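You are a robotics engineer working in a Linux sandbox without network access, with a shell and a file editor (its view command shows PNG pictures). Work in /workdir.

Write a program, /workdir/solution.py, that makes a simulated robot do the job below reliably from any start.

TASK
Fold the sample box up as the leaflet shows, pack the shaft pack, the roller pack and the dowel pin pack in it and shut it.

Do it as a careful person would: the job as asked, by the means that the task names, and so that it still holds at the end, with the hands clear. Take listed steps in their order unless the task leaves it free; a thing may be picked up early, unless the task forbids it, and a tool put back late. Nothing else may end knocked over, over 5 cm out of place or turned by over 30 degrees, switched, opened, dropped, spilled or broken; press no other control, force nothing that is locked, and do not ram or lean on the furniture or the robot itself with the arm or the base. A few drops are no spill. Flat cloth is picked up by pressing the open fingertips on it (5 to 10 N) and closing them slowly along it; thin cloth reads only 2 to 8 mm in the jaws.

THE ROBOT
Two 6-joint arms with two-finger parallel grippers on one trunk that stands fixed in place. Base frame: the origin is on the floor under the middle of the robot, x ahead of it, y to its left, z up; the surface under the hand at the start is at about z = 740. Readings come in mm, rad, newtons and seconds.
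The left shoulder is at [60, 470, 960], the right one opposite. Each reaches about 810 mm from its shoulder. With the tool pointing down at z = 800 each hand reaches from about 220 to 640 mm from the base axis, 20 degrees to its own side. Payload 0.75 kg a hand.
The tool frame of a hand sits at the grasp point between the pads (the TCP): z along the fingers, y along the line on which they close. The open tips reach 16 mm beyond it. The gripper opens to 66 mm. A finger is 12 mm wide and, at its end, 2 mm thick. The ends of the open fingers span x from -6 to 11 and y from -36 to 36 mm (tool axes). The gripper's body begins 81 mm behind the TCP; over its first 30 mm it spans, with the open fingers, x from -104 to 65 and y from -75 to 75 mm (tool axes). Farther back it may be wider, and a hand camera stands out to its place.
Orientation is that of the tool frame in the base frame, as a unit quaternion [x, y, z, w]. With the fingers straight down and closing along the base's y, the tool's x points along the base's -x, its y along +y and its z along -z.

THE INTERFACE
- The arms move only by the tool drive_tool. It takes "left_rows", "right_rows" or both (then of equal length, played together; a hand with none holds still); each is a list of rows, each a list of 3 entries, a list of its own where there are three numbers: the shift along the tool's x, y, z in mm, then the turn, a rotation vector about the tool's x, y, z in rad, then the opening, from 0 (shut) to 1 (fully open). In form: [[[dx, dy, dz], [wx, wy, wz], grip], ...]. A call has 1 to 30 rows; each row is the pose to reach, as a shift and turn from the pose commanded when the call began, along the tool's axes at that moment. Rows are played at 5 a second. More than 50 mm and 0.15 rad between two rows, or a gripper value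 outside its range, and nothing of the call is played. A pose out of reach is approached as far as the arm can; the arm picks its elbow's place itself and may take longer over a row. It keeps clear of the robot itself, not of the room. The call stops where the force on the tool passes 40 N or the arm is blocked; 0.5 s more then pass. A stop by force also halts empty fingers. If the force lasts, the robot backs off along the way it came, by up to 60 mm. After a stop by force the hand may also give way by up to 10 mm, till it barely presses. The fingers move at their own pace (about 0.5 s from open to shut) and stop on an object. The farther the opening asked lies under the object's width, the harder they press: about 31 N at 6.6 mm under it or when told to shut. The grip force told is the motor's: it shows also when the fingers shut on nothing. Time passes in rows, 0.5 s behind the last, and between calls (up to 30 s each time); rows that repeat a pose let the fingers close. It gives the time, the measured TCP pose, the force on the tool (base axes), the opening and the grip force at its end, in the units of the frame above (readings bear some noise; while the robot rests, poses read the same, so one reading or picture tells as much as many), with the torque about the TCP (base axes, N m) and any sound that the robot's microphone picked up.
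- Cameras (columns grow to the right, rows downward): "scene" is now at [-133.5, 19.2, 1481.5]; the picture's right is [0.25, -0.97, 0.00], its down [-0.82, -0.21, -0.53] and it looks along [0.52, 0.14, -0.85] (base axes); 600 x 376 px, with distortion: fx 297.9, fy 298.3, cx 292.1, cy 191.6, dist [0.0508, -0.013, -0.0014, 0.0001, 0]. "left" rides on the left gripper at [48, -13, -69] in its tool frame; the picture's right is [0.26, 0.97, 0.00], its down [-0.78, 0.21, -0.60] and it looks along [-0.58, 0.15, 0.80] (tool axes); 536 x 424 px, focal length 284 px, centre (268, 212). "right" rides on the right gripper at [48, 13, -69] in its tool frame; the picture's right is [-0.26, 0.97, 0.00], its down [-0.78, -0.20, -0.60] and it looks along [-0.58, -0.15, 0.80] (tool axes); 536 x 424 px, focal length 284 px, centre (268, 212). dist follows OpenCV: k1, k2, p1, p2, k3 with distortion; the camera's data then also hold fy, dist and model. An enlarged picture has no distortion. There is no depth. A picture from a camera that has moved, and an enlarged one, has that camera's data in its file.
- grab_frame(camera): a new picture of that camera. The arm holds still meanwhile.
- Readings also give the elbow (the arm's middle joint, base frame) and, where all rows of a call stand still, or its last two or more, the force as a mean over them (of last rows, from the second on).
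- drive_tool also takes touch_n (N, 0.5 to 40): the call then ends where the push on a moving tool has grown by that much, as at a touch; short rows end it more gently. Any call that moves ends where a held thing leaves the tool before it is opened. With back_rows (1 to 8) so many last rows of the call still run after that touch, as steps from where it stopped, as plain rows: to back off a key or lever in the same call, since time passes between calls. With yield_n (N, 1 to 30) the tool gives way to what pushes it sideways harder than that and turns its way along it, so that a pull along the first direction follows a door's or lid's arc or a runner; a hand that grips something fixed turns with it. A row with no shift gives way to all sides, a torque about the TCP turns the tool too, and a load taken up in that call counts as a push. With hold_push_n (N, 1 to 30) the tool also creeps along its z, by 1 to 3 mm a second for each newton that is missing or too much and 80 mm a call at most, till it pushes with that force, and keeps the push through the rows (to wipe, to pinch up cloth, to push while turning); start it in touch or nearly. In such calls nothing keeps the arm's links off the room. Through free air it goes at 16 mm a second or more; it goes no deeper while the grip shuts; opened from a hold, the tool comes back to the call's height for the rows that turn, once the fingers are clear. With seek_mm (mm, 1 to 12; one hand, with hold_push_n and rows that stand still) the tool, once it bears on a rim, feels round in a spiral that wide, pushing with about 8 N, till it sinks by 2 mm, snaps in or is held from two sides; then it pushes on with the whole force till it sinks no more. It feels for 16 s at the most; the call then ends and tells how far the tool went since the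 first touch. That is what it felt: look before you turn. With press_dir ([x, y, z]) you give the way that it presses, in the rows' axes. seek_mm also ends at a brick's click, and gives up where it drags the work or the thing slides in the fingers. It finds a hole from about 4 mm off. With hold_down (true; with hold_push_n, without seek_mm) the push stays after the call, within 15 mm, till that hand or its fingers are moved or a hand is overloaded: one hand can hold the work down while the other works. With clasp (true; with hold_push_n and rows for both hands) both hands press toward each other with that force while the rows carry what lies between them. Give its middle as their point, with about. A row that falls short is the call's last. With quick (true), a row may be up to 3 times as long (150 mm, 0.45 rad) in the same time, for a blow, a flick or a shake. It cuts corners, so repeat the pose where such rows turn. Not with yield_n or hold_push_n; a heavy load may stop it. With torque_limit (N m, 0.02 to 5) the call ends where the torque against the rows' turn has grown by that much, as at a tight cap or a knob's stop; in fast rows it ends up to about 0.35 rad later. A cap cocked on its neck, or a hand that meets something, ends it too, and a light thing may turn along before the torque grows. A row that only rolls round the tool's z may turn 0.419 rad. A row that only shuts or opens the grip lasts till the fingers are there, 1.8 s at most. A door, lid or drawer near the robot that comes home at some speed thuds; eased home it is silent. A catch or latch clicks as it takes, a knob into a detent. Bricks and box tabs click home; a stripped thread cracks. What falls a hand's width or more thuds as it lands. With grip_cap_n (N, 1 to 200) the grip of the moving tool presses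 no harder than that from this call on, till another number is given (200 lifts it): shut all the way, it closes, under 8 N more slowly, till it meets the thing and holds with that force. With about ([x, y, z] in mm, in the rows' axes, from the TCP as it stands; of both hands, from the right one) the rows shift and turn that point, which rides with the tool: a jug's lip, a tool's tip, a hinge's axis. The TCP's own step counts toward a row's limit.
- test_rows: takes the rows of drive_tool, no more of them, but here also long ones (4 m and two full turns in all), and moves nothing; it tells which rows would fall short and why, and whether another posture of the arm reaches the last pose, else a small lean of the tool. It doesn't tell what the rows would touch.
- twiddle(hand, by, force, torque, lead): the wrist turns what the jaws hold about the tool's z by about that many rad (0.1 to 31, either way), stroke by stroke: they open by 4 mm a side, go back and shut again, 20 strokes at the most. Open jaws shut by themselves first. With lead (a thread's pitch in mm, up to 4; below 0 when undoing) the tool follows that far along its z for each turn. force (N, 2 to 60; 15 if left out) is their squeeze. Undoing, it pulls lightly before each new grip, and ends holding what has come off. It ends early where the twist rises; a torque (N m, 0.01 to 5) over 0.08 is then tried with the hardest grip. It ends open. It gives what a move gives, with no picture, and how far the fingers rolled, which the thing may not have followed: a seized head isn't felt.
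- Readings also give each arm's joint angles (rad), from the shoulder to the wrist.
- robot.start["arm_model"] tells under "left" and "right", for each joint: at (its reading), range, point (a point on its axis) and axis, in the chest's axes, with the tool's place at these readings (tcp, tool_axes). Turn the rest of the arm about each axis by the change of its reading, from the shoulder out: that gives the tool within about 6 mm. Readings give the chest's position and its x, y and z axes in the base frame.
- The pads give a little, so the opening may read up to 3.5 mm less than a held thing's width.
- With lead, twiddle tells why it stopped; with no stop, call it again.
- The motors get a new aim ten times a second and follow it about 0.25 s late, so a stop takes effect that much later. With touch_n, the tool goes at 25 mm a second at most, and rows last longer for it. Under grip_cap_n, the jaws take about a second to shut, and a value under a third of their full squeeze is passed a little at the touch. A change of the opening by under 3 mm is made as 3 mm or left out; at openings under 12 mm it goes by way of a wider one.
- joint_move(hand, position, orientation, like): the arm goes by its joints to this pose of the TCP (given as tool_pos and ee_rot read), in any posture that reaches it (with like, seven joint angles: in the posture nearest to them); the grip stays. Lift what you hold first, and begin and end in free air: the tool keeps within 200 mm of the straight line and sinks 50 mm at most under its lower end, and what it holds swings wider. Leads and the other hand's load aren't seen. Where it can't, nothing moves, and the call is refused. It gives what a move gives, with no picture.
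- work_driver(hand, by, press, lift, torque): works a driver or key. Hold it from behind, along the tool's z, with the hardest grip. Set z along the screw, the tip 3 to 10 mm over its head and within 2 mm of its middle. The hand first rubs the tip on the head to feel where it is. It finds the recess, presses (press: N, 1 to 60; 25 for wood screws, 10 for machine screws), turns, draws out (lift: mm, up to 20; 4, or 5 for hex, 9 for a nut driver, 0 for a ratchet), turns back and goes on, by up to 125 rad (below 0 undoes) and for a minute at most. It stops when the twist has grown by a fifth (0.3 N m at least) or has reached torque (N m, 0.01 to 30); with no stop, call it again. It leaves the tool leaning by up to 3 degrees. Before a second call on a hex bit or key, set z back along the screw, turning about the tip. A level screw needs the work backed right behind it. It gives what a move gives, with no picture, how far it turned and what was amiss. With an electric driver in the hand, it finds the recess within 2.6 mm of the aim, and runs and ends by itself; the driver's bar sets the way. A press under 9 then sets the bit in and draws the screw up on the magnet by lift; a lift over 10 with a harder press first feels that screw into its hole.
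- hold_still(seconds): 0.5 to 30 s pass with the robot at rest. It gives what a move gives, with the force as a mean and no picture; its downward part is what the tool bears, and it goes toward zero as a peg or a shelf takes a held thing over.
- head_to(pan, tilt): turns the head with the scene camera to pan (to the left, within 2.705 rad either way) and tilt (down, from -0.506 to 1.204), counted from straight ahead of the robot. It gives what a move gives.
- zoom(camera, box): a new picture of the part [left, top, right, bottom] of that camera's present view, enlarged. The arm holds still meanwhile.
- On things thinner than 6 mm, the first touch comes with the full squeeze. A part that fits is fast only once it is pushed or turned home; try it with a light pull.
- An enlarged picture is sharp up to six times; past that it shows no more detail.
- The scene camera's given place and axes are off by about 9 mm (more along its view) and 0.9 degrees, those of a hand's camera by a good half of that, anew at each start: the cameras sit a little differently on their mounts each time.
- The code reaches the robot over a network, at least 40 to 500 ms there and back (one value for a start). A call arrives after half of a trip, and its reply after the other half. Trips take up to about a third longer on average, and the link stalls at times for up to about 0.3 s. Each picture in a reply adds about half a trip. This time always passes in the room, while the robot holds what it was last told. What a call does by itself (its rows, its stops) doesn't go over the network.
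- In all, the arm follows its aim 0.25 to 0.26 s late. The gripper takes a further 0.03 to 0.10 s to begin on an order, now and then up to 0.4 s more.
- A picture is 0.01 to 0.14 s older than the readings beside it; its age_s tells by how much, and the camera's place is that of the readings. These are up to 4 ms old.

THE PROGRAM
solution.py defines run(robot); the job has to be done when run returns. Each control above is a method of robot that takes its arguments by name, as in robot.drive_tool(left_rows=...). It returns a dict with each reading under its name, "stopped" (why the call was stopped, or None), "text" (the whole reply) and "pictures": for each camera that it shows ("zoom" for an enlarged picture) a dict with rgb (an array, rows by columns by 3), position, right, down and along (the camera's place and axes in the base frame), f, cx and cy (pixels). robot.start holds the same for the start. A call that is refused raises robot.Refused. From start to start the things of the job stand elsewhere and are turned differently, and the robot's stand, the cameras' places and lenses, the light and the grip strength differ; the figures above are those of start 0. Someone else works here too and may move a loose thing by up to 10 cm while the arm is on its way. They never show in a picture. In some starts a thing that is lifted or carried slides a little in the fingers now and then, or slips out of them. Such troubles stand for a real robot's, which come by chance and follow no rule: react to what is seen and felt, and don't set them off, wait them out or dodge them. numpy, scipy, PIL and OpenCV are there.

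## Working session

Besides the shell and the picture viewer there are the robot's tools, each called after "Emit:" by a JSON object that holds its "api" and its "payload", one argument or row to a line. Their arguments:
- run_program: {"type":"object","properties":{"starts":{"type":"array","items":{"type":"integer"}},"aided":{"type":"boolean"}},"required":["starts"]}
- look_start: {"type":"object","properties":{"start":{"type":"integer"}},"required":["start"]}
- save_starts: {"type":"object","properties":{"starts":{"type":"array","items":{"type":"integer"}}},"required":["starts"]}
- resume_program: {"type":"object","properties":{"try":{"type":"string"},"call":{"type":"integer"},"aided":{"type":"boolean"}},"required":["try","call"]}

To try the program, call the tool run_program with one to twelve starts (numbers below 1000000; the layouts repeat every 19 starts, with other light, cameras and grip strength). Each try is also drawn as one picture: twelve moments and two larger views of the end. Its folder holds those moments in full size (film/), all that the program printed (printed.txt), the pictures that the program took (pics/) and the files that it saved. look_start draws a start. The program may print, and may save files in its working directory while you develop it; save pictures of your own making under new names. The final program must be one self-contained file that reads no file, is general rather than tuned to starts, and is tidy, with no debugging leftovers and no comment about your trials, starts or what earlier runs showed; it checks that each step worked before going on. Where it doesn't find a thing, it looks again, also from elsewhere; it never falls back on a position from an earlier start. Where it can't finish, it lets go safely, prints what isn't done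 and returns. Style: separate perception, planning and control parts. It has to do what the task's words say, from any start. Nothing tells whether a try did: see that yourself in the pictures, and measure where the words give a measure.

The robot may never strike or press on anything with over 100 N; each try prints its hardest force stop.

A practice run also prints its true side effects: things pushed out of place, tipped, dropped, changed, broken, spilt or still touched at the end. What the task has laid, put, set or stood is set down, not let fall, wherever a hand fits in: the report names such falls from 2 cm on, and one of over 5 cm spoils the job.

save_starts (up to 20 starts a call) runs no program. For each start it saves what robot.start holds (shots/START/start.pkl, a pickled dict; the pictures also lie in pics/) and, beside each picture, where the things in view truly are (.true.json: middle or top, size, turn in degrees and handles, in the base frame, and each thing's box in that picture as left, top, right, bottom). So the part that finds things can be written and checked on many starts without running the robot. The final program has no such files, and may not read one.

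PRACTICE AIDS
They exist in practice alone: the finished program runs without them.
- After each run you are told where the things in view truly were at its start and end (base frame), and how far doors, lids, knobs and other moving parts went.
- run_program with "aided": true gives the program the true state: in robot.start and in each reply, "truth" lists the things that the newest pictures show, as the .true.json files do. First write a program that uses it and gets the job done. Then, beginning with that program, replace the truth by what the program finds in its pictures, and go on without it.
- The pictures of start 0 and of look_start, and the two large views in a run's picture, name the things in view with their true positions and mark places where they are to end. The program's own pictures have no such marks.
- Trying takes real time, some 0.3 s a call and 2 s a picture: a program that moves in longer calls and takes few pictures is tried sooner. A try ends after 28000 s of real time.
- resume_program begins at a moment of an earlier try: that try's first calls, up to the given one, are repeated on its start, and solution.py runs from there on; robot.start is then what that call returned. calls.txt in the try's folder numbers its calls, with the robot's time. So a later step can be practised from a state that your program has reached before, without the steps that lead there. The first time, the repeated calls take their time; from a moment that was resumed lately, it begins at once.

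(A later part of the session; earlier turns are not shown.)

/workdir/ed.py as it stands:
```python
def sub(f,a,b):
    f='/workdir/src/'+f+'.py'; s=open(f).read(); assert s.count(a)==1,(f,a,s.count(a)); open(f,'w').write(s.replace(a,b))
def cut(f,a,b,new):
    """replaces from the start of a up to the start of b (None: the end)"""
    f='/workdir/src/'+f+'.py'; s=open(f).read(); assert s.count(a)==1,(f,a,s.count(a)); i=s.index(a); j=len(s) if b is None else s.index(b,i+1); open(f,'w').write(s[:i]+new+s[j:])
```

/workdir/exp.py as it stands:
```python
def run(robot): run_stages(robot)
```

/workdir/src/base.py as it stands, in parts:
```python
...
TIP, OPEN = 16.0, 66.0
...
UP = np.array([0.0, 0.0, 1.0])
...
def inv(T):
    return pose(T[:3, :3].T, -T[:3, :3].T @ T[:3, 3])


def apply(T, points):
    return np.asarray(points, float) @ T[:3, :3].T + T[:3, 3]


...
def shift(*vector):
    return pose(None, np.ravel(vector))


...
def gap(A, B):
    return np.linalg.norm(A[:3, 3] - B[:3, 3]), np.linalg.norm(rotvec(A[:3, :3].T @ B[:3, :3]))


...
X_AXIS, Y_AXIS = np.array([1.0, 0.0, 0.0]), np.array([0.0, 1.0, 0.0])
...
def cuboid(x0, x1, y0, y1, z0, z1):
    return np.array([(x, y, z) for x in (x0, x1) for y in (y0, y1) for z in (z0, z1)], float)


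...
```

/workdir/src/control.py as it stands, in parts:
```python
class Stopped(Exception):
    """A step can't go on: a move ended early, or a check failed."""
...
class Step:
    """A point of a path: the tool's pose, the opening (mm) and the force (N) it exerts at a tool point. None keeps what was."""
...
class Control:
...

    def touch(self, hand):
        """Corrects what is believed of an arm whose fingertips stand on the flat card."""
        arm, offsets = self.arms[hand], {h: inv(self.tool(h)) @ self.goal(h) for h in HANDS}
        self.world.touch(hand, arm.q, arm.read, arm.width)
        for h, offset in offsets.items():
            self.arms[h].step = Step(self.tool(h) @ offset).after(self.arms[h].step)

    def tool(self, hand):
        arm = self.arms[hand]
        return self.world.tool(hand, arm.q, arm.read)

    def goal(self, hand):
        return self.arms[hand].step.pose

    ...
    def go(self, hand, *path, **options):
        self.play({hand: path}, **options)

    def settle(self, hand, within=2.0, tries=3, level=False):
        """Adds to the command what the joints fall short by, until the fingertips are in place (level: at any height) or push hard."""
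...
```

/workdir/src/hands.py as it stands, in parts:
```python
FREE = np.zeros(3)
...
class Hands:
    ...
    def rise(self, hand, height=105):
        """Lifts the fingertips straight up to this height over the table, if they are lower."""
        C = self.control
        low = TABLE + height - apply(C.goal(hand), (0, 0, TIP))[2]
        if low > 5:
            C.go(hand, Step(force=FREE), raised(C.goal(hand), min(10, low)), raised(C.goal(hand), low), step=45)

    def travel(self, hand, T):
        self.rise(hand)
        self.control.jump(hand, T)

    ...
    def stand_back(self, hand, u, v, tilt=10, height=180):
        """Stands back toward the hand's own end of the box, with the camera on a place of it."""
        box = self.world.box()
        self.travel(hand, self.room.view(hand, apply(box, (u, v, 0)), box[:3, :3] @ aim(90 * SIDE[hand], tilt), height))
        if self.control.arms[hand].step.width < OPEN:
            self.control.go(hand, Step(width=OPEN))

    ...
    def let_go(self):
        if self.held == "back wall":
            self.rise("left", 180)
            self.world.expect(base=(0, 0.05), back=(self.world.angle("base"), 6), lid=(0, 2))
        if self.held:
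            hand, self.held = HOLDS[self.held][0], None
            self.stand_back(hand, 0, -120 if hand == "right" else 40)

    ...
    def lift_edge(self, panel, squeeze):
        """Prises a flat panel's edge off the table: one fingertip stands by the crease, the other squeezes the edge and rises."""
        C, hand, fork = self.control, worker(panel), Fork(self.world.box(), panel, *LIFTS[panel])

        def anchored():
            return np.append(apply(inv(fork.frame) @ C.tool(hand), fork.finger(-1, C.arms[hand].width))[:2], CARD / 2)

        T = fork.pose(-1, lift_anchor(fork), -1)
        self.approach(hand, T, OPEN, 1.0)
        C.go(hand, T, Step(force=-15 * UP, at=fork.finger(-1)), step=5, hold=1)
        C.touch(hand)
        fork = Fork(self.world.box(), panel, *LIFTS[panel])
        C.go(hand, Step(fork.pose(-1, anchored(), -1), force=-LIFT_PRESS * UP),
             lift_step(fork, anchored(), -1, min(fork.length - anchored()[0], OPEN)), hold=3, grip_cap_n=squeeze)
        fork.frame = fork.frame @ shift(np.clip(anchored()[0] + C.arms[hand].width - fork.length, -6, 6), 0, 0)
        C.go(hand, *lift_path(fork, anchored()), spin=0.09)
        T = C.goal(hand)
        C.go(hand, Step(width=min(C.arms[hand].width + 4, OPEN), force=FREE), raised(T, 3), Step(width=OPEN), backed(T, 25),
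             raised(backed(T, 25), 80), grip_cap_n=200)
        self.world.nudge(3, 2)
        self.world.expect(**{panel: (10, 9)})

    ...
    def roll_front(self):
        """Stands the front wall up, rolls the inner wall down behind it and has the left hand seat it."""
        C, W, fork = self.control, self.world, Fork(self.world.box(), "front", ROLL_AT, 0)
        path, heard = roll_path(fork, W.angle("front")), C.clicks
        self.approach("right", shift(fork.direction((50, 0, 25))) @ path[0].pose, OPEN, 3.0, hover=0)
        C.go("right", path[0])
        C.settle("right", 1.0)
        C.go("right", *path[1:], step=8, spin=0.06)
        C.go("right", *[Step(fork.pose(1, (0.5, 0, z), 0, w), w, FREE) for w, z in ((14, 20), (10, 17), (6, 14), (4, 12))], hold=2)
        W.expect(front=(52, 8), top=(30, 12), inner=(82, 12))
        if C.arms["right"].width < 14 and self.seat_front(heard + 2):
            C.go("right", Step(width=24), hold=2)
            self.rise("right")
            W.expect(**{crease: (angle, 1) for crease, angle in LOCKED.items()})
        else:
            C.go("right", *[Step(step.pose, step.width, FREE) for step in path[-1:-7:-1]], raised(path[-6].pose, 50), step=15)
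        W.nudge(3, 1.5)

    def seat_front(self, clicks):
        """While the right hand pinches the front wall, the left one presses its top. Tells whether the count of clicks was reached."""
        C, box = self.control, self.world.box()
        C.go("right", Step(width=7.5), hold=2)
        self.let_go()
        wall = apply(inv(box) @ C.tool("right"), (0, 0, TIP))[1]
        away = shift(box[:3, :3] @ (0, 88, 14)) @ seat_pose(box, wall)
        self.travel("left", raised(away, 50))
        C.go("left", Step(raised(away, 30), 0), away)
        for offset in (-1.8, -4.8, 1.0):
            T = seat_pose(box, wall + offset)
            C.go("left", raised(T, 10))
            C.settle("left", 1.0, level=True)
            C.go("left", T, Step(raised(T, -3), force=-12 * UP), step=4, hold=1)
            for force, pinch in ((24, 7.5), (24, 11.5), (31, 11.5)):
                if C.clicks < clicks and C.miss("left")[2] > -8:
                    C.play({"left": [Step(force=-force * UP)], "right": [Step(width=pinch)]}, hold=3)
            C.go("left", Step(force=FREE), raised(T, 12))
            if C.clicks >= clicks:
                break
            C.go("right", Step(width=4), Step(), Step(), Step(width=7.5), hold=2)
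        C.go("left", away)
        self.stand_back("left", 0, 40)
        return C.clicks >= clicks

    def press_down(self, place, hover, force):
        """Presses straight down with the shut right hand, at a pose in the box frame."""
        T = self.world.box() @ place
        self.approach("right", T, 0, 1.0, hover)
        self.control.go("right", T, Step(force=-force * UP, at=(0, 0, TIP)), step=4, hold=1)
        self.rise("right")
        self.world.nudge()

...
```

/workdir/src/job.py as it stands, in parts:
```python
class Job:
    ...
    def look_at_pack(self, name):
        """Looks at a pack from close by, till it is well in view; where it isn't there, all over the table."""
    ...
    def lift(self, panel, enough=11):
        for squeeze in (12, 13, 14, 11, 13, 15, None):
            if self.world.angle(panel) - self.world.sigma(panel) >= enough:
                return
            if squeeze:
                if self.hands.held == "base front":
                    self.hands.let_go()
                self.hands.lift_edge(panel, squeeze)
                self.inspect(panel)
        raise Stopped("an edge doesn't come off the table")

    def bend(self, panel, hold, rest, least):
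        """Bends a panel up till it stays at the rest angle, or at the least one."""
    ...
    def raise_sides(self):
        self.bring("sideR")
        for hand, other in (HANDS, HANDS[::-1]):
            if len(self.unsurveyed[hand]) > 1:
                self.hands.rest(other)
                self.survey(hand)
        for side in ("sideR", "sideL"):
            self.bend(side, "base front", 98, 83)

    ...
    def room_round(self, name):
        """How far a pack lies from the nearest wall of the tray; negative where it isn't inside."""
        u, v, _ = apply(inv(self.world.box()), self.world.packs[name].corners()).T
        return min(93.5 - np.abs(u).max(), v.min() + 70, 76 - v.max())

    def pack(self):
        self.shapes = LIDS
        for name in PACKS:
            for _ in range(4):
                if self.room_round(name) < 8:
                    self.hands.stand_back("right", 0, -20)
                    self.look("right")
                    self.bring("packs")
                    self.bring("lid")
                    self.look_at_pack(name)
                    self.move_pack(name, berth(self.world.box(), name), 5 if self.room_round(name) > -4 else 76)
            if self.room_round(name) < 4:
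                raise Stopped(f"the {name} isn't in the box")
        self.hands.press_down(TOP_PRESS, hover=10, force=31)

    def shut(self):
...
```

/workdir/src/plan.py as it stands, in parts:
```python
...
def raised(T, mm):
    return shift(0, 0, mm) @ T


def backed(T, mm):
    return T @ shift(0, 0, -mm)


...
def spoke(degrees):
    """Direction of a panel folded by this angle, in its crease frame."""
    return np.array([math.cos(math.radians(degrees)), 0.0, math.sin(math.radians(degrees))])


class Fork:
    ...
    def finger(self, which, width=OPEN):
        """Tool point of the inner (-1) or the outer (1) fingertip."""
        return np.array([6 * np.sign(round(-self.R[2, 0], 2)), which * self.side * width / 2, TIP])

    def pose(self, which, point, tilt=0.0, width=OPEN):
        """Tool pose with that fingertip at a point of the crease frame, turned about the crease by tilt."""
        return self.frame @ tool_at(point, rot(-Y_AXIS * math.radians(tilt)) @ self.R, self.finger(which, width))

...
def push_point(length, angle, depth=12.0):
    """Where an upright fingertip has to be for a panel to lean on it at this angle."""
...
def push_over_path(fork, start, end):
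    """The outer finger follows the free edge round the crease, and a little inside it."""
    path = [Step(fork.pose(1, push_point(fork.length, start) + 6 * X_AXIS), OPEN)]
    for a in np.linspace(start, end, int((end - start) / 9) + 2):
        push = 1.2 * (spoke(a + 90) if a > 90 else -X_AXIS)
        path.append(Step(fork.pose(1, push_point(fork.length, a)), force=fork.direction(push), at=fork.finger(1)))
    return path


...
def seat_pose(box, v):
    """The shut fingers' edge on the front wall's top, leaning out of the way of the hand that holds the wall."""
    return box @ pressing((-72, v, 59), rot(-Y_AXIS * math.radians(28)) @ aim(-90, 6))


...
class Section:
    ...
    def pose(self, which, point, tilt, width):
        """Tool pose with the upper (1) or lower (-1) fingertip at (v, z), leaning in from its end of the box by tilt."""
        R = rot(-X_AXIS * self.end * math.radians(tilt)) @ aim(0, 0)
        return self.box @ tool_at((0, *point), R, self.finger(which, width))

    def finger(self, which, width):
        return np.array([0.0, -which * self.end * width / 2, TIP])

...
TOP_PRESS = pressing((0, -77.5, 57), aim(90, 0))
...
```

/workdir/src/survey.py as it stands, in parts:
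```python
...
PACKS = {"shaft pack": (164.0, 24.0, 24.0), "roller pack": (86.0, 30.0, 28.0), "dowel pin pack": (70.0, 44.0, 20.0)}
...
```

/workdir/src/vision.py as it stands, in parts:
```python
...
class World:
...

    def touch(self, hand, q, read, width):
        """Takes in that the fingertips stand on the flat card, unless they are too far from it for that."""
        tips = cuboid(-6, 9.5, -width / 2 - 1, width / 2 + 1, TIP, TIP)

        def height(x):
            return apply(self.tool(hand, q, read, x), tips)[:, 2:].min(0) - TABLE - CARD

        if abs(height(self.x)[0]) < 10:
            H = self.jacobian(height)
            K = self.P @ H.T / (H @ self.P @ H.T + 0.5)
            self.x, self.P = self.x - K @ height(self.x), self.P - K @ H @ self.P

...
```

```bash
cd /workdir && for s in 20 21 23 29; do echo "# $s"; awk '/> seat_front/{f=1} f&&/ l tip/{match($0,/tip=\[[^]]*\]/);l=substr($0,RSTART+4,RLENGTH-4);match($0,/F=[0-9]*/);F=substr($0,RSTART,RLENGTH)} / r tip/{match($0,/w=[0-9.]*/);w=substr($0,RSTART,RLENGTH);g=$NF} f&&/peek/{print $0,l,F,w,g}' runs/059_start$s/log.txt | sed -E 's/ +/ /g; s/,//g; s/peek //; s/\.0\b//g' ; done; for s in 20 21 23 29; do echo -n "$s: "; awk '/^> /{op=$2" "$3} /EXTRA.*stopped/{printf "STOP[%s #%s] ",op,$2} /^> (lift_edge|push_over)/{p=$3;q=int($4)} /^  #.* (lift|bend):/{m="0";for(i=1;i<=NF;i++) if(index($i,p"=")==1) m=$i; printf "(%s) %s | ",q,m}' runs/059_start$s/log.txt; echo; done
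```

```text
# 20
 rolled [90.6 53.7 123.2 87.4 87.4 90 90] [415 10 741] 0 w=9.2 g=19.1
 7.5 [90.5 58 120.7 87.9 87.9 90 90] [415 10 742] 0 [-73.4 12.1 74.1] F=4 w=9.2 g=10.2
 cap6 [90.5 58.2 120.3 87.9 87.9 90 90] [415 10 742] 0 [-71.8 -79.9 70.8] F=18 w=8.9 g=7.2
 land [90.5 58.7 120 87.9 87.9 90 90] [415 10 742] 0 [-72.1 -78.5 62.7] F=15 w=8.9 g=7.2
 12 [90.5 60.2 119.3 88 88 90 90] [416 10 742] 0 [-72.3 -77.2 62.4] F=18 w=8.9 g=7.2
 17 [90.5 60.8 118.7 88 88 90 90] [416 10 742] 0 [-72.4 -77.2 62.3] F=24 w=8.9 g=7.2
 22 [90.5 64.1 115.6 88.1 88.1 90 90] [416 10 742] 0 [-72.6 -77.3 61.8] F=29 w=8.9 g=7.2
 27 [90.5 68.7 111.2 88.3 88.3 90 90] [416 11 742] 0 [-72.7 -75.5 61.2] F=30 w=8.9 g=7.2
 30 [90.5 72.5 107.6 88.4 88.4 90 90] [416 11 742] 0 [-72.7 -75.1 60.8] F=35 w=8.9 g=7.2
 cap4 [90.5 78.4 102 88.7 88.7 90 90] [416 11 741] 0 [-72.7 -75.1 60.8] F=35 w=9.2 g=5.1
 cap2 [90.5 79.4 100.9 88.8 88.8 90 90] [416 11 741] 2 [-72.7 -75.1 60.8] F=35 w=9.2 g=4.4
# 21
 rolled [90.5 57.6 121.6 87.6 87.6 90 90] [411 10 741] 0 w=8.4 g=19.2
 7.5 [90.5 58.7 120 87.9 87.9 90 90] [411 9 742] 0 [-74.3 9.2 73.6] F=4 w=9.2 g=6.5
 cap6 [90.5 58.8 119.9 87.9 87.9 90 90] [411 9 742] 0 [-74.1 -77.5 63.1] F=6 w=8.9 g=6.2
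 land [90.5 59.8 119.5 87.9 87.9 90 90] [411 9 743] 0 [-72.9 -79.8 62.5] F=15 w=8.9 g=6.2
 12 [90.5 60.6 119 88 88 90 90] [411 9 742] 0 [-73. -78.9 62.3] F=19 w=8.9 g=6.2
 17 [90.5 61.2 118.4 88 88 90 90] [411 9 741] 0 [-72.9 -78.8 62.2] F=21 w=8.9 g=6.2
 22 [90.5 65.5 114.3 88.1 88.1 90 90] [411 9 741] 0 [-72.7 -77.6 61.9] F=26 w=8.9 g=6.2
 27 [90.5 73.3 106.8 88.5 88.5 90 90] [411 10 741] 0 [-73. -76.9 60.9] F=36 w=8.9 g=6.2
 30 [90.5 79.4 100.9 88.8 88.8 90 90] [412 10 741] 0 [-72.9 -75.4 60.2] F=33 w=8.9 g=6.2
 cap4 [90.5 79.5 100.9 88.8 88.8 90 90] [412 10 741] 0 [-72.9 -75.4 60.2] F=33 w=9.2 g=6.6
 cap2 [90.5 80 100.4 88.8 88.8 90 90] [412 10 741] 0 [-72.9 -75.4 60.2] F=33 w=9.2 g=3.9
# 23
 rolled [90.5 57 122 88.2 88.2 90 90] [416 12 741] 0 w=8.4 g=17.7
 7.5 [90.5 58.2 120.2 88.2 88.2 90 90] [417 12 742] 0 [-74.2 13.2 72. ] F=3 w=9.1 g=6.5
 cap6 [90.5 58.2 120.2 88.2 88.2 90 90] [417 12 742] 0 [-71.2 -79.7 68.7] F=10 w=9.1 g=6.3
 land [90.5 59.4 119.7 88.2 88.2 90 90] [417 12 742] 0 [-70.9 -79.1 61.2] F=16 w=9.1 g=6.3
 12 [90.5 60.7 118.8 88.2 88.2 90 90] [417 12 742] 0 [-71.1 -78.2 61. ] F=17 w=9.1 g=6.3
 17 [90.5 67.1 112.8 88.2 88.2 90 90] [417 12 742] 0 [-71.4 -77.7 60.3] F=26 w=9.1 g=6.3
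 22 [90.5 71.5 108.6 88.4 88.4 90 90] [417 12 741] 0 [-71.5 -77.4 59.9] F=30 w=9.1 g=6.3
 27 [90.5 79.1 101.3 88.7 88.7 90 90] [417 12 741] 0 [-71.6 -76.7 59. ] F=34 w=9.1 g=6.3
 30 [89.6 80.5 99.9 88.8 88.8 89.6 89.6] [417 13 742] 2 [-57.3 -65.7 61.4] F=10 w=9.1 g=6.3
# 29
 rolled [90.6 56.8 122.2 88.7 88.7 90 90] [413 10 741] 0 w=8.3 g=19.2
 7.5 [90.5 58 120.4 88.8 88.8 90 90] [413 10 742] 0 [-73.6 14. 74.3] F=4 w=9.3 g=6
 cap6 [90.5 58.1 120.3 88.8 88.8 90 90] [413 10 742] 0 [-71.3 -78.6 70.7] F=18 w=9.3 g=6.5
 land [90.5 58.8 120 88.8 88.8 90 90] [413 10 742] 0 [-72.4 -77.5 60.4] F=14 w=9.3 g=6.5
 12 [90.5 61.3 118.3 88.8 88.8 90 90] [414 11 741] 0 [-72.5 -74.7 60.3] F=21 w=9.3 g=6.5
 17 [90.5 69.9 110.2 88.8 88.8 90 90] [414 11 742] 0 [-72.7 -73.9 59.2] F=27 w=9.3 g=6.5
 22 [90.5 79.5 100.9 88.8 88.8 90 90] [414 11 742] 2 [-72.8 -73.2 58.3] F=32 w=9.3 g=6.5
20: (12) sideR=-0 | (13) sideR=12 | (169) sideR=77/79 | (174) sideR=83/86 | (12) sideL=19 | STOP[push_over sideL #231] (169) sideL=81/84 | (174) sideL=91/88 | (12) inner=8/13 | 
21: (12) sideR=5/7 | STOP[lift_edge sideR #119] (13) sideR=17/20 | (169) sideR=78/81 | (174) sideR=85/88 | (12) sideL=19 | STOP[push_over sideL #192] (169) sideL=82/85 | STOP[push_over sideL #203] (174) sideL=95/93 | STOP[fold_ear earFL #247] (12) inner=9 | 
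23: (12) sideR=16 | (169) sideR=79/81 | (174) sideR=86/88 | (12) sideL=15 | STOP[push_over sideL #208] (169) sideL=91 | (12) inner=8~2/12 | STOP[seat_front 2 #367] 
29: (12) sideR=15 | (169) sideR=77/79 | (174) sideR=82/85 | (174) sideR=87/90 | (12) sideL=3 | STOP[lift_edge sideL #197] (13) sideL=18 | (169) sideL=73/76 | (174) sideL=92 | (12) inner=7/12 | 
```

```bash
cd /workdir && grep -c "click" runs/059_start21/log.txt; f(){ X=zzz W=120 ./mv_ 59 $1 "$2" "$3" ${4:-12} | sed 's/(the readings.*//;s/the force on the tool passed its limit//' | grep -v " 164[0-9] \| #[0-9]* t=.* s="; }; f 21 "lift_edge sideR 12" "hold" 20;  f 29 "lift_edge sideL 12" "hold" 20; f 21 "fold_ear earFL" "guess" 14
```

```text
0
> lift_edge sideR 12 #102 t=148
 .104 1736 l tip=[116.2 34.5 15.9] d=[-3.8 -0.5 1.4] f=[-0.1 0.7 1.2] w=65.9 F=4 g=0.0
 .105 1736 l tip=[117.4 40.2 13.4] d=[-2.6 5.2 -1.] f=[0.7 -0.7 -0.] w=65.9 F=8 g=0.0
 .106 1736 l tip=[120.2 36.1 12.9] d=[0.2 1.1 -1.6] f=[1.5 -1.7 -0.5] w=65.9 F=10 g=0.0
 .107 1736 l tip=[120.8 34.7 13.2] d=[0.8 -0.3 -1.3] f=[1.3 -1.5 -1.2] w=65.9 F=10 g=0.0
 .108 1737 l tip=[119.4 35.3 2.] d=[-0.6 0.3 -0.4] f=[-1.4 1.2 -12.9] w=65.9 F=20 g=0.0
 .109 1740 l tip=[118.1 35.3 3.6] d=[-0.1 0.5 1.1] f=[-5.5 0.6 -25.5] w=62.4 F=35 g=10.1
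 .110 1743 l tip=[102.8 33.9 18.] d=[-8.1 -1.3 -3.6] f=[-3.4 0.5 -20.4] w=42.9 F=24 g=0.0
 .111 1745 l tip=[94. 36.8 118.8] d=[-2.3 1.5 -3.1] f=[-2.6 2.6 6.8] w=65.9 F=6 g=0.0
> lift_edge sideR 13 #113 t=169
 .115 1736 l tip=[120.2 34.4 14.1] d=[0.2 -0.6 -0.4] f=[0.4 -0.4 -1.4] w=65.9 F=5 g=0.1
 .116 1737 l tip=[119.3 35.2 3.4] d=[-0.7 0.2 0.9] f=[-0.4 0.4 -13.4] w=65.9 F=22 g=0.0
 .117 1740 l tip=[117.5 35.5 3.4] d=[-0.5 0.2 0.9] f=[-5. 0. -26.5] w=62.1 F=36 g=12.1
 .118 1743 l tip=[108.9 36.7 21.5] d=[-1.5 1. -0.1] f=[-4.5 0. -27.2] w=50.8 F=24 g=8.6
 EXTRA 119 ['stopped in row 2 (left hand):  at 44 N 
 .120 1745 l tip=[93.9 37.6 118.1] d=[-1.8 1.9 -3.7] f=[0.7 -0.5 3.4] w=65.9 F=6 g=0.1
 .120 1745 l tip=[93.9 37.6 118.1] d=[-1.8 1.9 -3.7] f=[0.7 -0.5 3.4] w=65.9 F=6 g=0.1
> hold base front #122 t=190
> lift_edge sideL 12 #181 t=241
 .183 1736 l tip=[-121.9 37. 14.2] d=[-1.9 2. -0.2] f=[0.8 -1.5 0.3] w=65.9 F=4 g=0.2
 .184 1736 l tip=[-122. 40.4 10.9] d=[-2. 5.4 -3.6] f=[0.3 -0.5 1.4] w=65.9 F=9 g=0.0
 .185 1736 l tip=[-119.6 35.1 12.2] d=[0.4 0.1 -2.2] f=[0.5 -0.8 0.6] w=65.9 F=10 g=0.1
 .186 1737 l tip=[-118.7 35.1 2.4] d=[1.3 0.1 -0.] f=[-0.7 0.8 -14.5] w=65.9 F=21 g=0.2
 .187 1740 l tip=[-116.6 35.5 3.2] d=[0.9 0.4 0.8] f=[3.5 2.3 -23.2] w=61.4 F=30 g=9.8
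 .188 1743 l tip=[-102.9 37.4 17.8] d=[6.8 2.4 -3.7] f=[-0.6 6.2 -19.5] w=42.9 F=26 g=0.1
 .189 1745 l tip=[-94.7 36.7 122.7] d=[0.4 1.7 1.] f=[0.9 -1.9 -1.4] w=65.9 F=6 g=0.1
> lift_edge sideL 13 #191 t=258
 .193 1736 l tip=[-119.9 35.1 15.3] d=[0.1 0.1 0.9] f=[1.3 -2.3 -3.2] w=65.9 F=4 g=0.1
 .194 1737 l tip=[-119.9 35.6 3.1] d=[0.1 0.6 0.7] f=[0.4 -1. -16.6] w=65.9 F=23 g=0.2
 .195 1740 l tip=[-117.2 35.9 3.1] d=[1. 0.1 0.7] f=[4.4 0.8 -25.6] w=60.2 F=35 g=12.5
 .196 1743 l tip=[-112.2 37.2 21.7] d=[-1.7 1.5 0.5] f=[3.9 1.2 -26.1] w=53.1 F=36 g=9.1
 EXTRA 197 ['stopped in row 2 (left hand):  at 46 N 
 .198 1745 l tip=[-95.2 34.7 122.6] d=[0.6 -1. 1.2] f=[-1.3 2.1 -0.5] w=65.9 F=8 g=0.1
 .198 1745 l tip=[-95.2 34.7 122.6] d=[0.6 -1. 1.2] f=[-1.3 2.1 -0.5] w=65.9 F=8 g=0.1
> hold base front #200 t=278
> fold_ear earFL #240 t=400
 .242 1770 r tip=[-109.4 -107.8 14.2] d=[-0.9 1.4 2.] f=[0.4 -0.4 1.] w=65.9 F=3 g=0.1
 .243 1771 r tip=[-17.9 -69.1 11.4] d=[-0.4 -2. -0.7] f=[-0.9 -0.2 3.1] w=65.9 F=11 g=0.1
 .244 1772 r tip=[-51.1 -118.2 80.] d=[-1.6 -0.1 -2.2] f=[-0. -0.6 1.5] w=65.9 F=6 g=0.0
 .245 1775 r tip=[-106. -130.4 36.] d=[0.1 -1.3 0.9] f=[-0.2 -0.1 0.8] w=30.0 F=4 g=0.1
 .246 1776 r tip=[-87.5 -49.3 35.1] d=[-1.4 -1.1 0.1] f=[0.4 1.6 -0.1] w=48.1 F=10 g=0.1
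 EXTRA 247 ['stopped in row 4 (left hand):  at 40 N 
 .248 950 l tip=[-1.7 50.7 9.9] d=[-1.1 -1.6 3.7] f=[-0.5 0.9 -16.3] w=1.6 F=25 g=0.1
 .249 1778 r tip=[-91.2 -47.9 33.] d=[1. -5.2 -4.7] f=[-2.4 -2.5 5.7] w=15.4 F=8 g=0.0
 .249 1778 r tip=[-91.2 -47.9 33.] d=[1. -5.2 -4.7] f=[-2.4 -2.5 5.7] w=15.4 F=8 g=0.0
 .250 1779 r tip=[-67.9 -46.1 104.5] d=[-0.4 -3.4 -8.2] f=[-2. -2.2 6.7] w=65.6 F=6 g=0.0
 guess earFL 104.0 / 91.8
```

```bash
cd /workdir && f(){ X=zzz W=120 ./mv_ 59 $1 "$2" "$3" ${4:-12} | sed 's/(the readings.*//;s/the force on the tool passed its limit//' | grep -v " 164[0-9] \| 17\(6[0-1]\|67\) \| #[0-9]* t=.* s="; }; grep -n "C.go(\"left\", \*path\[1:\], step=8, hold=1)" solution.py; f 29 "push_over sideR 169" "lift_edge\|drag" 40;  f 21 "push_over sideL 169" "check" 30; f 29 "push_over sideL 169" "check" 30
```

```text
1756:        C.go("left", *path[1:], step=8, hold=1)
> push_over sideR 169.56521739130437 #121 t=158
 .123 1754 l tip=[118.2 50.4 32.] d=[-2. 1.1 0.6] f=[1.5 -0.9 -0.2] w=65.9 F=3 g=0.0
 .124 1754 l tip=[118.1 50.5 30.4] d=[-2.1 1.2 -1.] f=[-0.8 0.7 1.8] w=65.9 F=6 g=0.0
 .125 1754 l tip=[117.8 50.3 29.5] d=[-2.5 1. -1.9] f=[-1.4 1.1 4.4] w=65.9 F=9 g=0.1
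 .126 1754 l tip=[120.1 48.9 29.9] d=[-0.1 -0.4 -1.4] f=[-1.4 1.1 3.8] w=65.9 F=10 g=0.0
 .127 1755 l tip=[121.1 48.3 10.1] d=[0.9 -1. 3.7] f=[3.6 -2.4 -6.5] w=65.9 F=4 g=0.1
 .128 1756 l tip=[36.2 50.1 24.6] d=[12.8 0.8 12.4] f=[-1.7 -0.8 -11.4] w=65.9 F=16 g=0.7
 .129 1757 l tip=[35. 50.2 23.] d=[11.5 0.9 10.8] f=[-3.3 -0.1 -13.5] w=65.9 F=16 g=0.4
 .130 1757 l tip=[34. 50. 21.8] d=[10.5 0.7 9.5] f=[-3.5 -0.5 -16.7] w=65.9 F=21 g=0.3
> push_over sideR 174 #133 t=176
 .135 1754 l tip=[81.2 49.8 65.2] d=[-0.7 0.6 -2.4] f=[-4.1 3. 6.1] w=65.9 F=3 g=0.0
 .136 1755 l tip=[79.7 50. 42.2] d=[-2.2 0.7 -0.4] f=[1.4 -0.8 -0.4] w=65.9 F=5 g=0.0
 .137 1756 l tip=[37.5 48.7 22.9] d=[14.6 -0.6 13.7] f=[-1.1 -1.1 -13.1] w=65.9 F=19 g=0.7
 .138 1757 l tip=[36.6 48.6 22.2] d=[13.7 -0.7 13.1] f=[-1.5 -1.1 -16.3] w=65.9 F=18 g=0.2
 .139 1757 l tip=[36. 48.5 21.5] d=[13.1 -0.8 12.3] f=[-3.9 0.2 -17.8] w=65.9 F=18 g=0.3
> push_over sideR 174 #142 t=189
 .144 1754 l tip=[74.4 49.1 69.] d=[-2.4 -0.2 0.3] f=[0.8 -0.3 -0.3] w=65.9 F=4 g=0.1
 .145 1754 l tip=[75.3 51.8 67.6] d=[-1.5 2.5 -1.1] f=[-1.2 0.8 2.1] w=65.9 F=7 g=0.0
 .146 1754 l tip=[76.2 49.8 68.6] d=[-0.6 0.5 -0.1] f=[-0.8 0.6 0.8] w=65.9 F=8 g=0.0
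 .147 1755 l tip=[74.6 49.5 44.2] d=[-2.2 0.3 0.5] f=[0.2 0.1 0.5] w=65.9 F=3 g=0.1
 .148 1756 l tip=[35.8 48.8 23.] d=[12.9 -0.5 13.9] f=[1.2 -2.7 -15.6] w=65.9 F=18 g=0.4
 .149 1757 l tip=[34.7 48.4 21.1] d=[11.8 -0.9 12.] f=[-0.6 -1.8 -17.4] w=65.9 F=18 g=0.8
 .150 1757 l tip=[32.2 48.8 16.9] d=[9.3 -0.5 7.7] f=[-3.3 0.3 -14.8] w=65.9 F=18 g=0.0
 stand [415. 17.5 3.1] ['sideL', 'back ears', 'front ears'] 13
> drag [415. 17.5 740. -176.9 0.] #156 t=212
> push_over sideL 169.56521739130437 #188 t=300
 .190 1754 l tip=[-119.3 49.5 33.9] d=[-0.3 0.2 1.8] f=[2.7 -3.9 -4.9] w=65.9 F=5 g=0.1
 .191 1755 l tip=[-119. 48.7 8.4] d=[-0. -0.6 1.3] f=[1.2 -1.7 -2.5] w=65.9 F=4 g=0.1
 EXTRA 192 ['stopped in row 27 (left hand):  at 40 N 
 .193 950 r tip=[1.8 -61.8 9.8] d=[2.3 -0.8 3.5] f=[-1.1 -1.1 -16.5] w=2.2 F=22 g=0.0
 .194 1756 l tip=[-29.2 47.5 23.6] d=[-5.8 -1.8 11.3] f=[10.6 -12.7 -22.] w=65.9 F=36 g=1.2
 .194 1756 l tip=[-29.2 47.5 23.6] d=[-5.8 -1.8 11.3] f=[10.6 -12.7 -22.] w=65.9 F=36 g=1.2
> push_over sideL 174 #197 t=318
 .199 1754 l tip=[-78.3 50.2 70.4] d=[-1.5 0.9 1.7] f=[1.2 -1.8 -2.3] w=65.9 F=4 g=0.1
 .200 1754 l tip=[-78.2 52.3 66.8] d=[-1.3 3. -1.9] f=[1. -1.7 -1.1] w=65.9 F=9 g=0.1
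 .201 1754 l tip=[-76.5 49.2 67.7] d=[0.3 -0.1 -1.] f=[1. -1.4 -1.7] w=65.9 F=10 g=0.1
 .202 1755 l tip=[-78.5 49.8 43.9] d=[-1.6 0.5 0.2] f=[1.8 -2.4 -2.7] w=65.9 F=4 g=0.1
 EXTRA 203 ['stopped in row 13 (left hand):  at 40 N 
 .204 950 r tip=[0.1 -61. 10.] d=[3. -1.1 3.7] f=[-2.2 -2.4 -16.3] w=2.4 F=22 g=0.8
 .205 1756 l tip=[-27.1 48.5 18.8] d=[-4.2 -0.8 9.7] f=[8.5 -10.3 -18.2] w=65.9 F=40 g=0.2
 .205 1756 l tip=[-27.1 48.5 18.8] d=[-4.2 -0.8 9.7] f=[8.5 -10.3 -18.2] w=65.9 F=40 g=0.2
== checkpoint raise_sides call 208 t=336.8
> push_over sideL 169.56521739130437 #205 t=284
 .207 1754 l tip=[-120. 50.1 32.7] d=[-0.7 0.8 1.3] f=[1.8 -2.8 -3.5] w=65.9 F=4 g=0.2
 .208 1755 l tip=[-120.3 48.8 7.3] d=[-1. -0.5 1.] f=[0.6 -0.6 -1.2] w=65.9 F=4 g=0.1
 .209 1756 l tip=[-31.9 44.7 25.] d=[-8.5 -4.6 12.7] f=[9.2 -11.5 -22.3] w=65.9 F=31 g=0.1
> push_over sideL 174 #212 t=298
 .214 1754 l tip=[-86.6 50.8 66.6] d=[-1.3 1.5 0.1] f=[-0.1 0.5 1.7] w=65.9 F=4 g=0.0
 .215 1754 l tip=[-86.8 51.6 64.5] d=[-1.4 2.3 -2.1] f=[-0.9 1.7 2.9] w=65.9 F=9 g=0.1
 .216 1754 l tip=[-85.2 49.4 64.3] d=[0.1 0.1 -2.3] f=[-0.7 1.5 2.2] w=65.9 F=7 g=0.0
 .217 1755 l tip=[-87.5 49.4 42.] d=[-2.2 0.1 0.5] f=[1.1 -1.6 -1.3] w=65.9 F=3 g=0.1
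 .218 1756 l tip=[-26.9 46.7 21.7] d=[-4. -2.6 12.6] f=[8.9 -12. -22.1] w=65.9 F=29 g=0.1
 .219 1757 l tip=[-25.5 47.1 18.1] d=[-2.6 -2.2 9.] f=[7.1 -9.3 -18.6] w=65.9 F=27 g=0.5
 .220 1757 l tip=[-25.3 46.9 18.] d=[-2.4 -2.4 8.9] f=[8.7 -11.5 -22.9] w=65.9 F=30 g=0.1
== checkpoint raise_sides call 223 t=313.6
```

```bash
cd /workdir && grep "#24[0-9] t\|#25[0-3] t" runs/059_start21/log.txt | cut -c1-120; python3 - <<'E'
from ed import *
sub('vision','''    def touch(self, hand, q, read, width):
        """Takes in that the fingertips stand on the flat card, unless they are too far from it for that."""
        tips = cuboid(-6, 9.5, -width / 2 - 1, width / 2 + 1, TIP, TIP)
''','''    def touch(self, hand, q, read, y):
        """Takes in that the fingertip at this y of the tool stands on the flat card, unless it is too far from it for that."""
        tips = cuboid(-6, 9.5, y, y, TIP, TIP)
''')
sub('control','''    def touch(self, hand):
        """Corrects what is believed of an arm whose fingertips stand on the flat card."""''','''    def touch(self, hand, y=0.0):
        """Corrects what is believed of an arm whose fingertip (at this y of the tool) stands on the flat card."""''')
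sub('control','self.world.touch(hand, arm.q, arm.read, arm.width)','self.world.touch(hand, arm.q, arm.read, y)')
sub('hands','''        C.touch(hand)
        fork =''','''        C.touch(hand, fork.finger(-1)[1])
        fork =''')
sub('hands','''        C.go(hand, Step(width=min(C.arms[hand].width + 4, OPEN), force=FREE), raised(T, 3), Step(width=OPEN), backed(T, 25),
             raised(backed(T, 25), 80), grip_cap_n=200)
''','''        C.go(hand, Step(width=min(C.arms[hand].width + 4, OPEN), force=FREE), raised(T, 3))
        C.go(hand, Step(width=OPEN), backed(T, 25), raised(backed(T, 25), 80), grip_cap_n=200)
''')
sub('job','(12, 13, 14, 11, 13, 15, None)','(14, 15, 13, 16, 14, 12, None)')
sub('job','self.bend(side, "base front", 98, 83)','self.bend(side, "base front", 94, 82)')
sub('plan','''    """The outer finger follows the free edge round the crease, and a little inside it."""
    path = [Step(fork.pose(1, push_point(fork.length, start) + 6 * X_AXIS), OPEN)]
    for a in np.linspace(start, end, int((end - start) / 9) + 2):
        push = 1.2 * (spoke(a + 90) if a > 90 else -X_AXIS)
''','''    """The outer finger follows the free edge round the crease, and a little inside it. A side's ears make the last of its way hard."""
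    path = [Step(fork.pose(1, push_point(fork.length, start) + 6 * X_AXIS), OPEN)]
    for a in np.linspace(start, end, int((end - start) / 9) + 2):
        push = np.interp(a, (132, 155), (1.5, 10.0 if "side" in fork.panel else 1.5)) * spoke(np.clip(a, 90, 150) + 90)
''')
cut('hands','''    def seat_front(self, clicks):''','''    def press_down(''','''    def seat_front(self, clicks):
        """While the right hand pinches the front wall lightly, the left one presses its top down and inward, harder and harder.

        Tells whether the count of clicks was reached."""
        C, box = self.control, self.world.box()
        self.let_go()
        wall, push = apply(inv(box) @ C.tool("right"), (0, 0, TIP))[1], 0.18 * box[:3, 1] - UP
        away = shift(box[:3, :3] @ (0, 88, 14)) @ seat_pose(box, wall)
        self.travel("left", raised(away, 50))
        C.go("left", Step(raised(away, 30), 0), away)
        for offset in (-2.2, -4.8, 0.5):
            T = seat_pose(box, wall + offset)
            C.go("right", Step(width=0), hold=3, grip_cap_n=12)
            C.go("left", raised(T, 13))
            C.settle("left", 1.0, level=True)
            C.go("left", T, Step(force=-6 * UP), step=4, hold=1)
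            for force, pinch in ((16, 5), (22, 4), (26, 4), (29, 3), (29, 2), (33, 2), (42, 2)):
                if C.clicks < clicks and gap(C.tool("left"), T)[0] < 12:
                    with contextlib.suppress(Stopped):
                        C.go("left", Step(C.tool("left"), force=force * push), hold=1, wary=True)
                    C.go("right", Step(), hold=2, grip_cap_n=pinch)
            C.go("left", Step(force=FREE), raised(C.goal("left"), 25 + T[2, 3] - C.goal("left")[2, 3]))
            if C.clicks >= clicks:
                break
        C.go("left", raised(away, 10))
        self.stand_back("left", 0, 40)
        return C.clicks >= clicks

''')
sub('hands','''            C.go("right", Step(width=24), hold=2)
            self.rise("right")''','''            C.go("right", Step(width=24), hold=2, grip_cap_n=200)
            self.rise("right")''')
sub('hands','''raised(path[-6].pose, 50), step=15)''','''raised(path[-6].pose, 50), step=15, grip_cap_n=200)''')
E
```

```text
  #240 t=400 hold:2098 right s=0.85 n=127 z=9 [413.5   9.7  -2.4] err=[ 5.5  0.7 -0.4] sideR=86 earBR=82~4/87 earFR=-27 
> fold_ear earFL #240 t=400
  #252 t=425 fold_ears:2146 right s=0.85 n=114 z=2 [414.7   9.1  -1.5] err=[4.7 0.1 0.5] sideR=86 earBR=82~3/87 earFR=-2
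> fold_ear earFR #252 t=425
```

```bash
cd /workdir && python3 - <<'E'
from ed import *
sub('job','''            if self.room_round(name) < 4:
                raise Stopped(f"the {name} isn't in the box")
        self.hands.press_down(TOP_PRESS, hover=10, force=31)
''','''        self.hands.press_down(TOP_PRESS, hover=10, force=28)
        for name in PACKS:
            self.look_at_pack(name)
            if self.room_round(name) < 4:
                raise Stopped(f"the {name} isn't in the box")
''')
E
./dr 8 13 2>&1 | tail -30; ./mk exp.py
```

```text
start 8
  unsurveyed {'left': 0, 'right': 2}
  move rol [487, -61, -93] -> [391, -275, 0] ([-8, 0, 0], 66, 45, np.True_)
  move sha [360, 72, 2] -> [538, -272, 0] ([24, 0, 0], 66, 75, np.True_)
  move dow [596, -116, -76] -> [292, -282, 0] ([-16, -10, -12], 66, 75, np.True_)
  stand [411, 157, 0] ['sideR', 'sideL', 'back ears'] 16 2s
  stand [400, 7, 3] ['front ears', 'front'] 11 1s
  ! press:1676 go right {'body-top': 6}
  ! stand_back:1640 go right {'body-top': 6}
  stand [366, -50, 3] ['packs', 'lid'] 16 1s
  ! tuck_flap:1929 jump right {'fing-lid': 12, 'fing-flap': 11}
  sim s 949
start 13
  unsurveyed {'left': 0, 'right': 1}
  move rol [302, -178, -113] -> [307, -277, 0] ([0, 0, 0], 66, 0, np.True_)
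  move dow [271, -68, -140] -> [400, -284, 0] ([0, 0, 0], 66, 0, np.True_)
  move sha [524, -1, 161] -> [538, -274, 0] ([-8, 20, 0], 48, 75, np.True_)
  stand [407, 4, 2] ['sideL', 'back ears', 'front ears', 'front'] 10 2s
  ! press:1676 go right {'body-top': 5}
  ! stand_back:1640 go right {'body-top': 5}
  stand [374, -56, 2] ['packs', 'lid'] 16 0s
  ! tuck_flap:1929 jump right {'fing-lid': 11, 'fing-flap': 10}
  sim s 914
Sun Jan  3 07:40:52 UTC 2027
```

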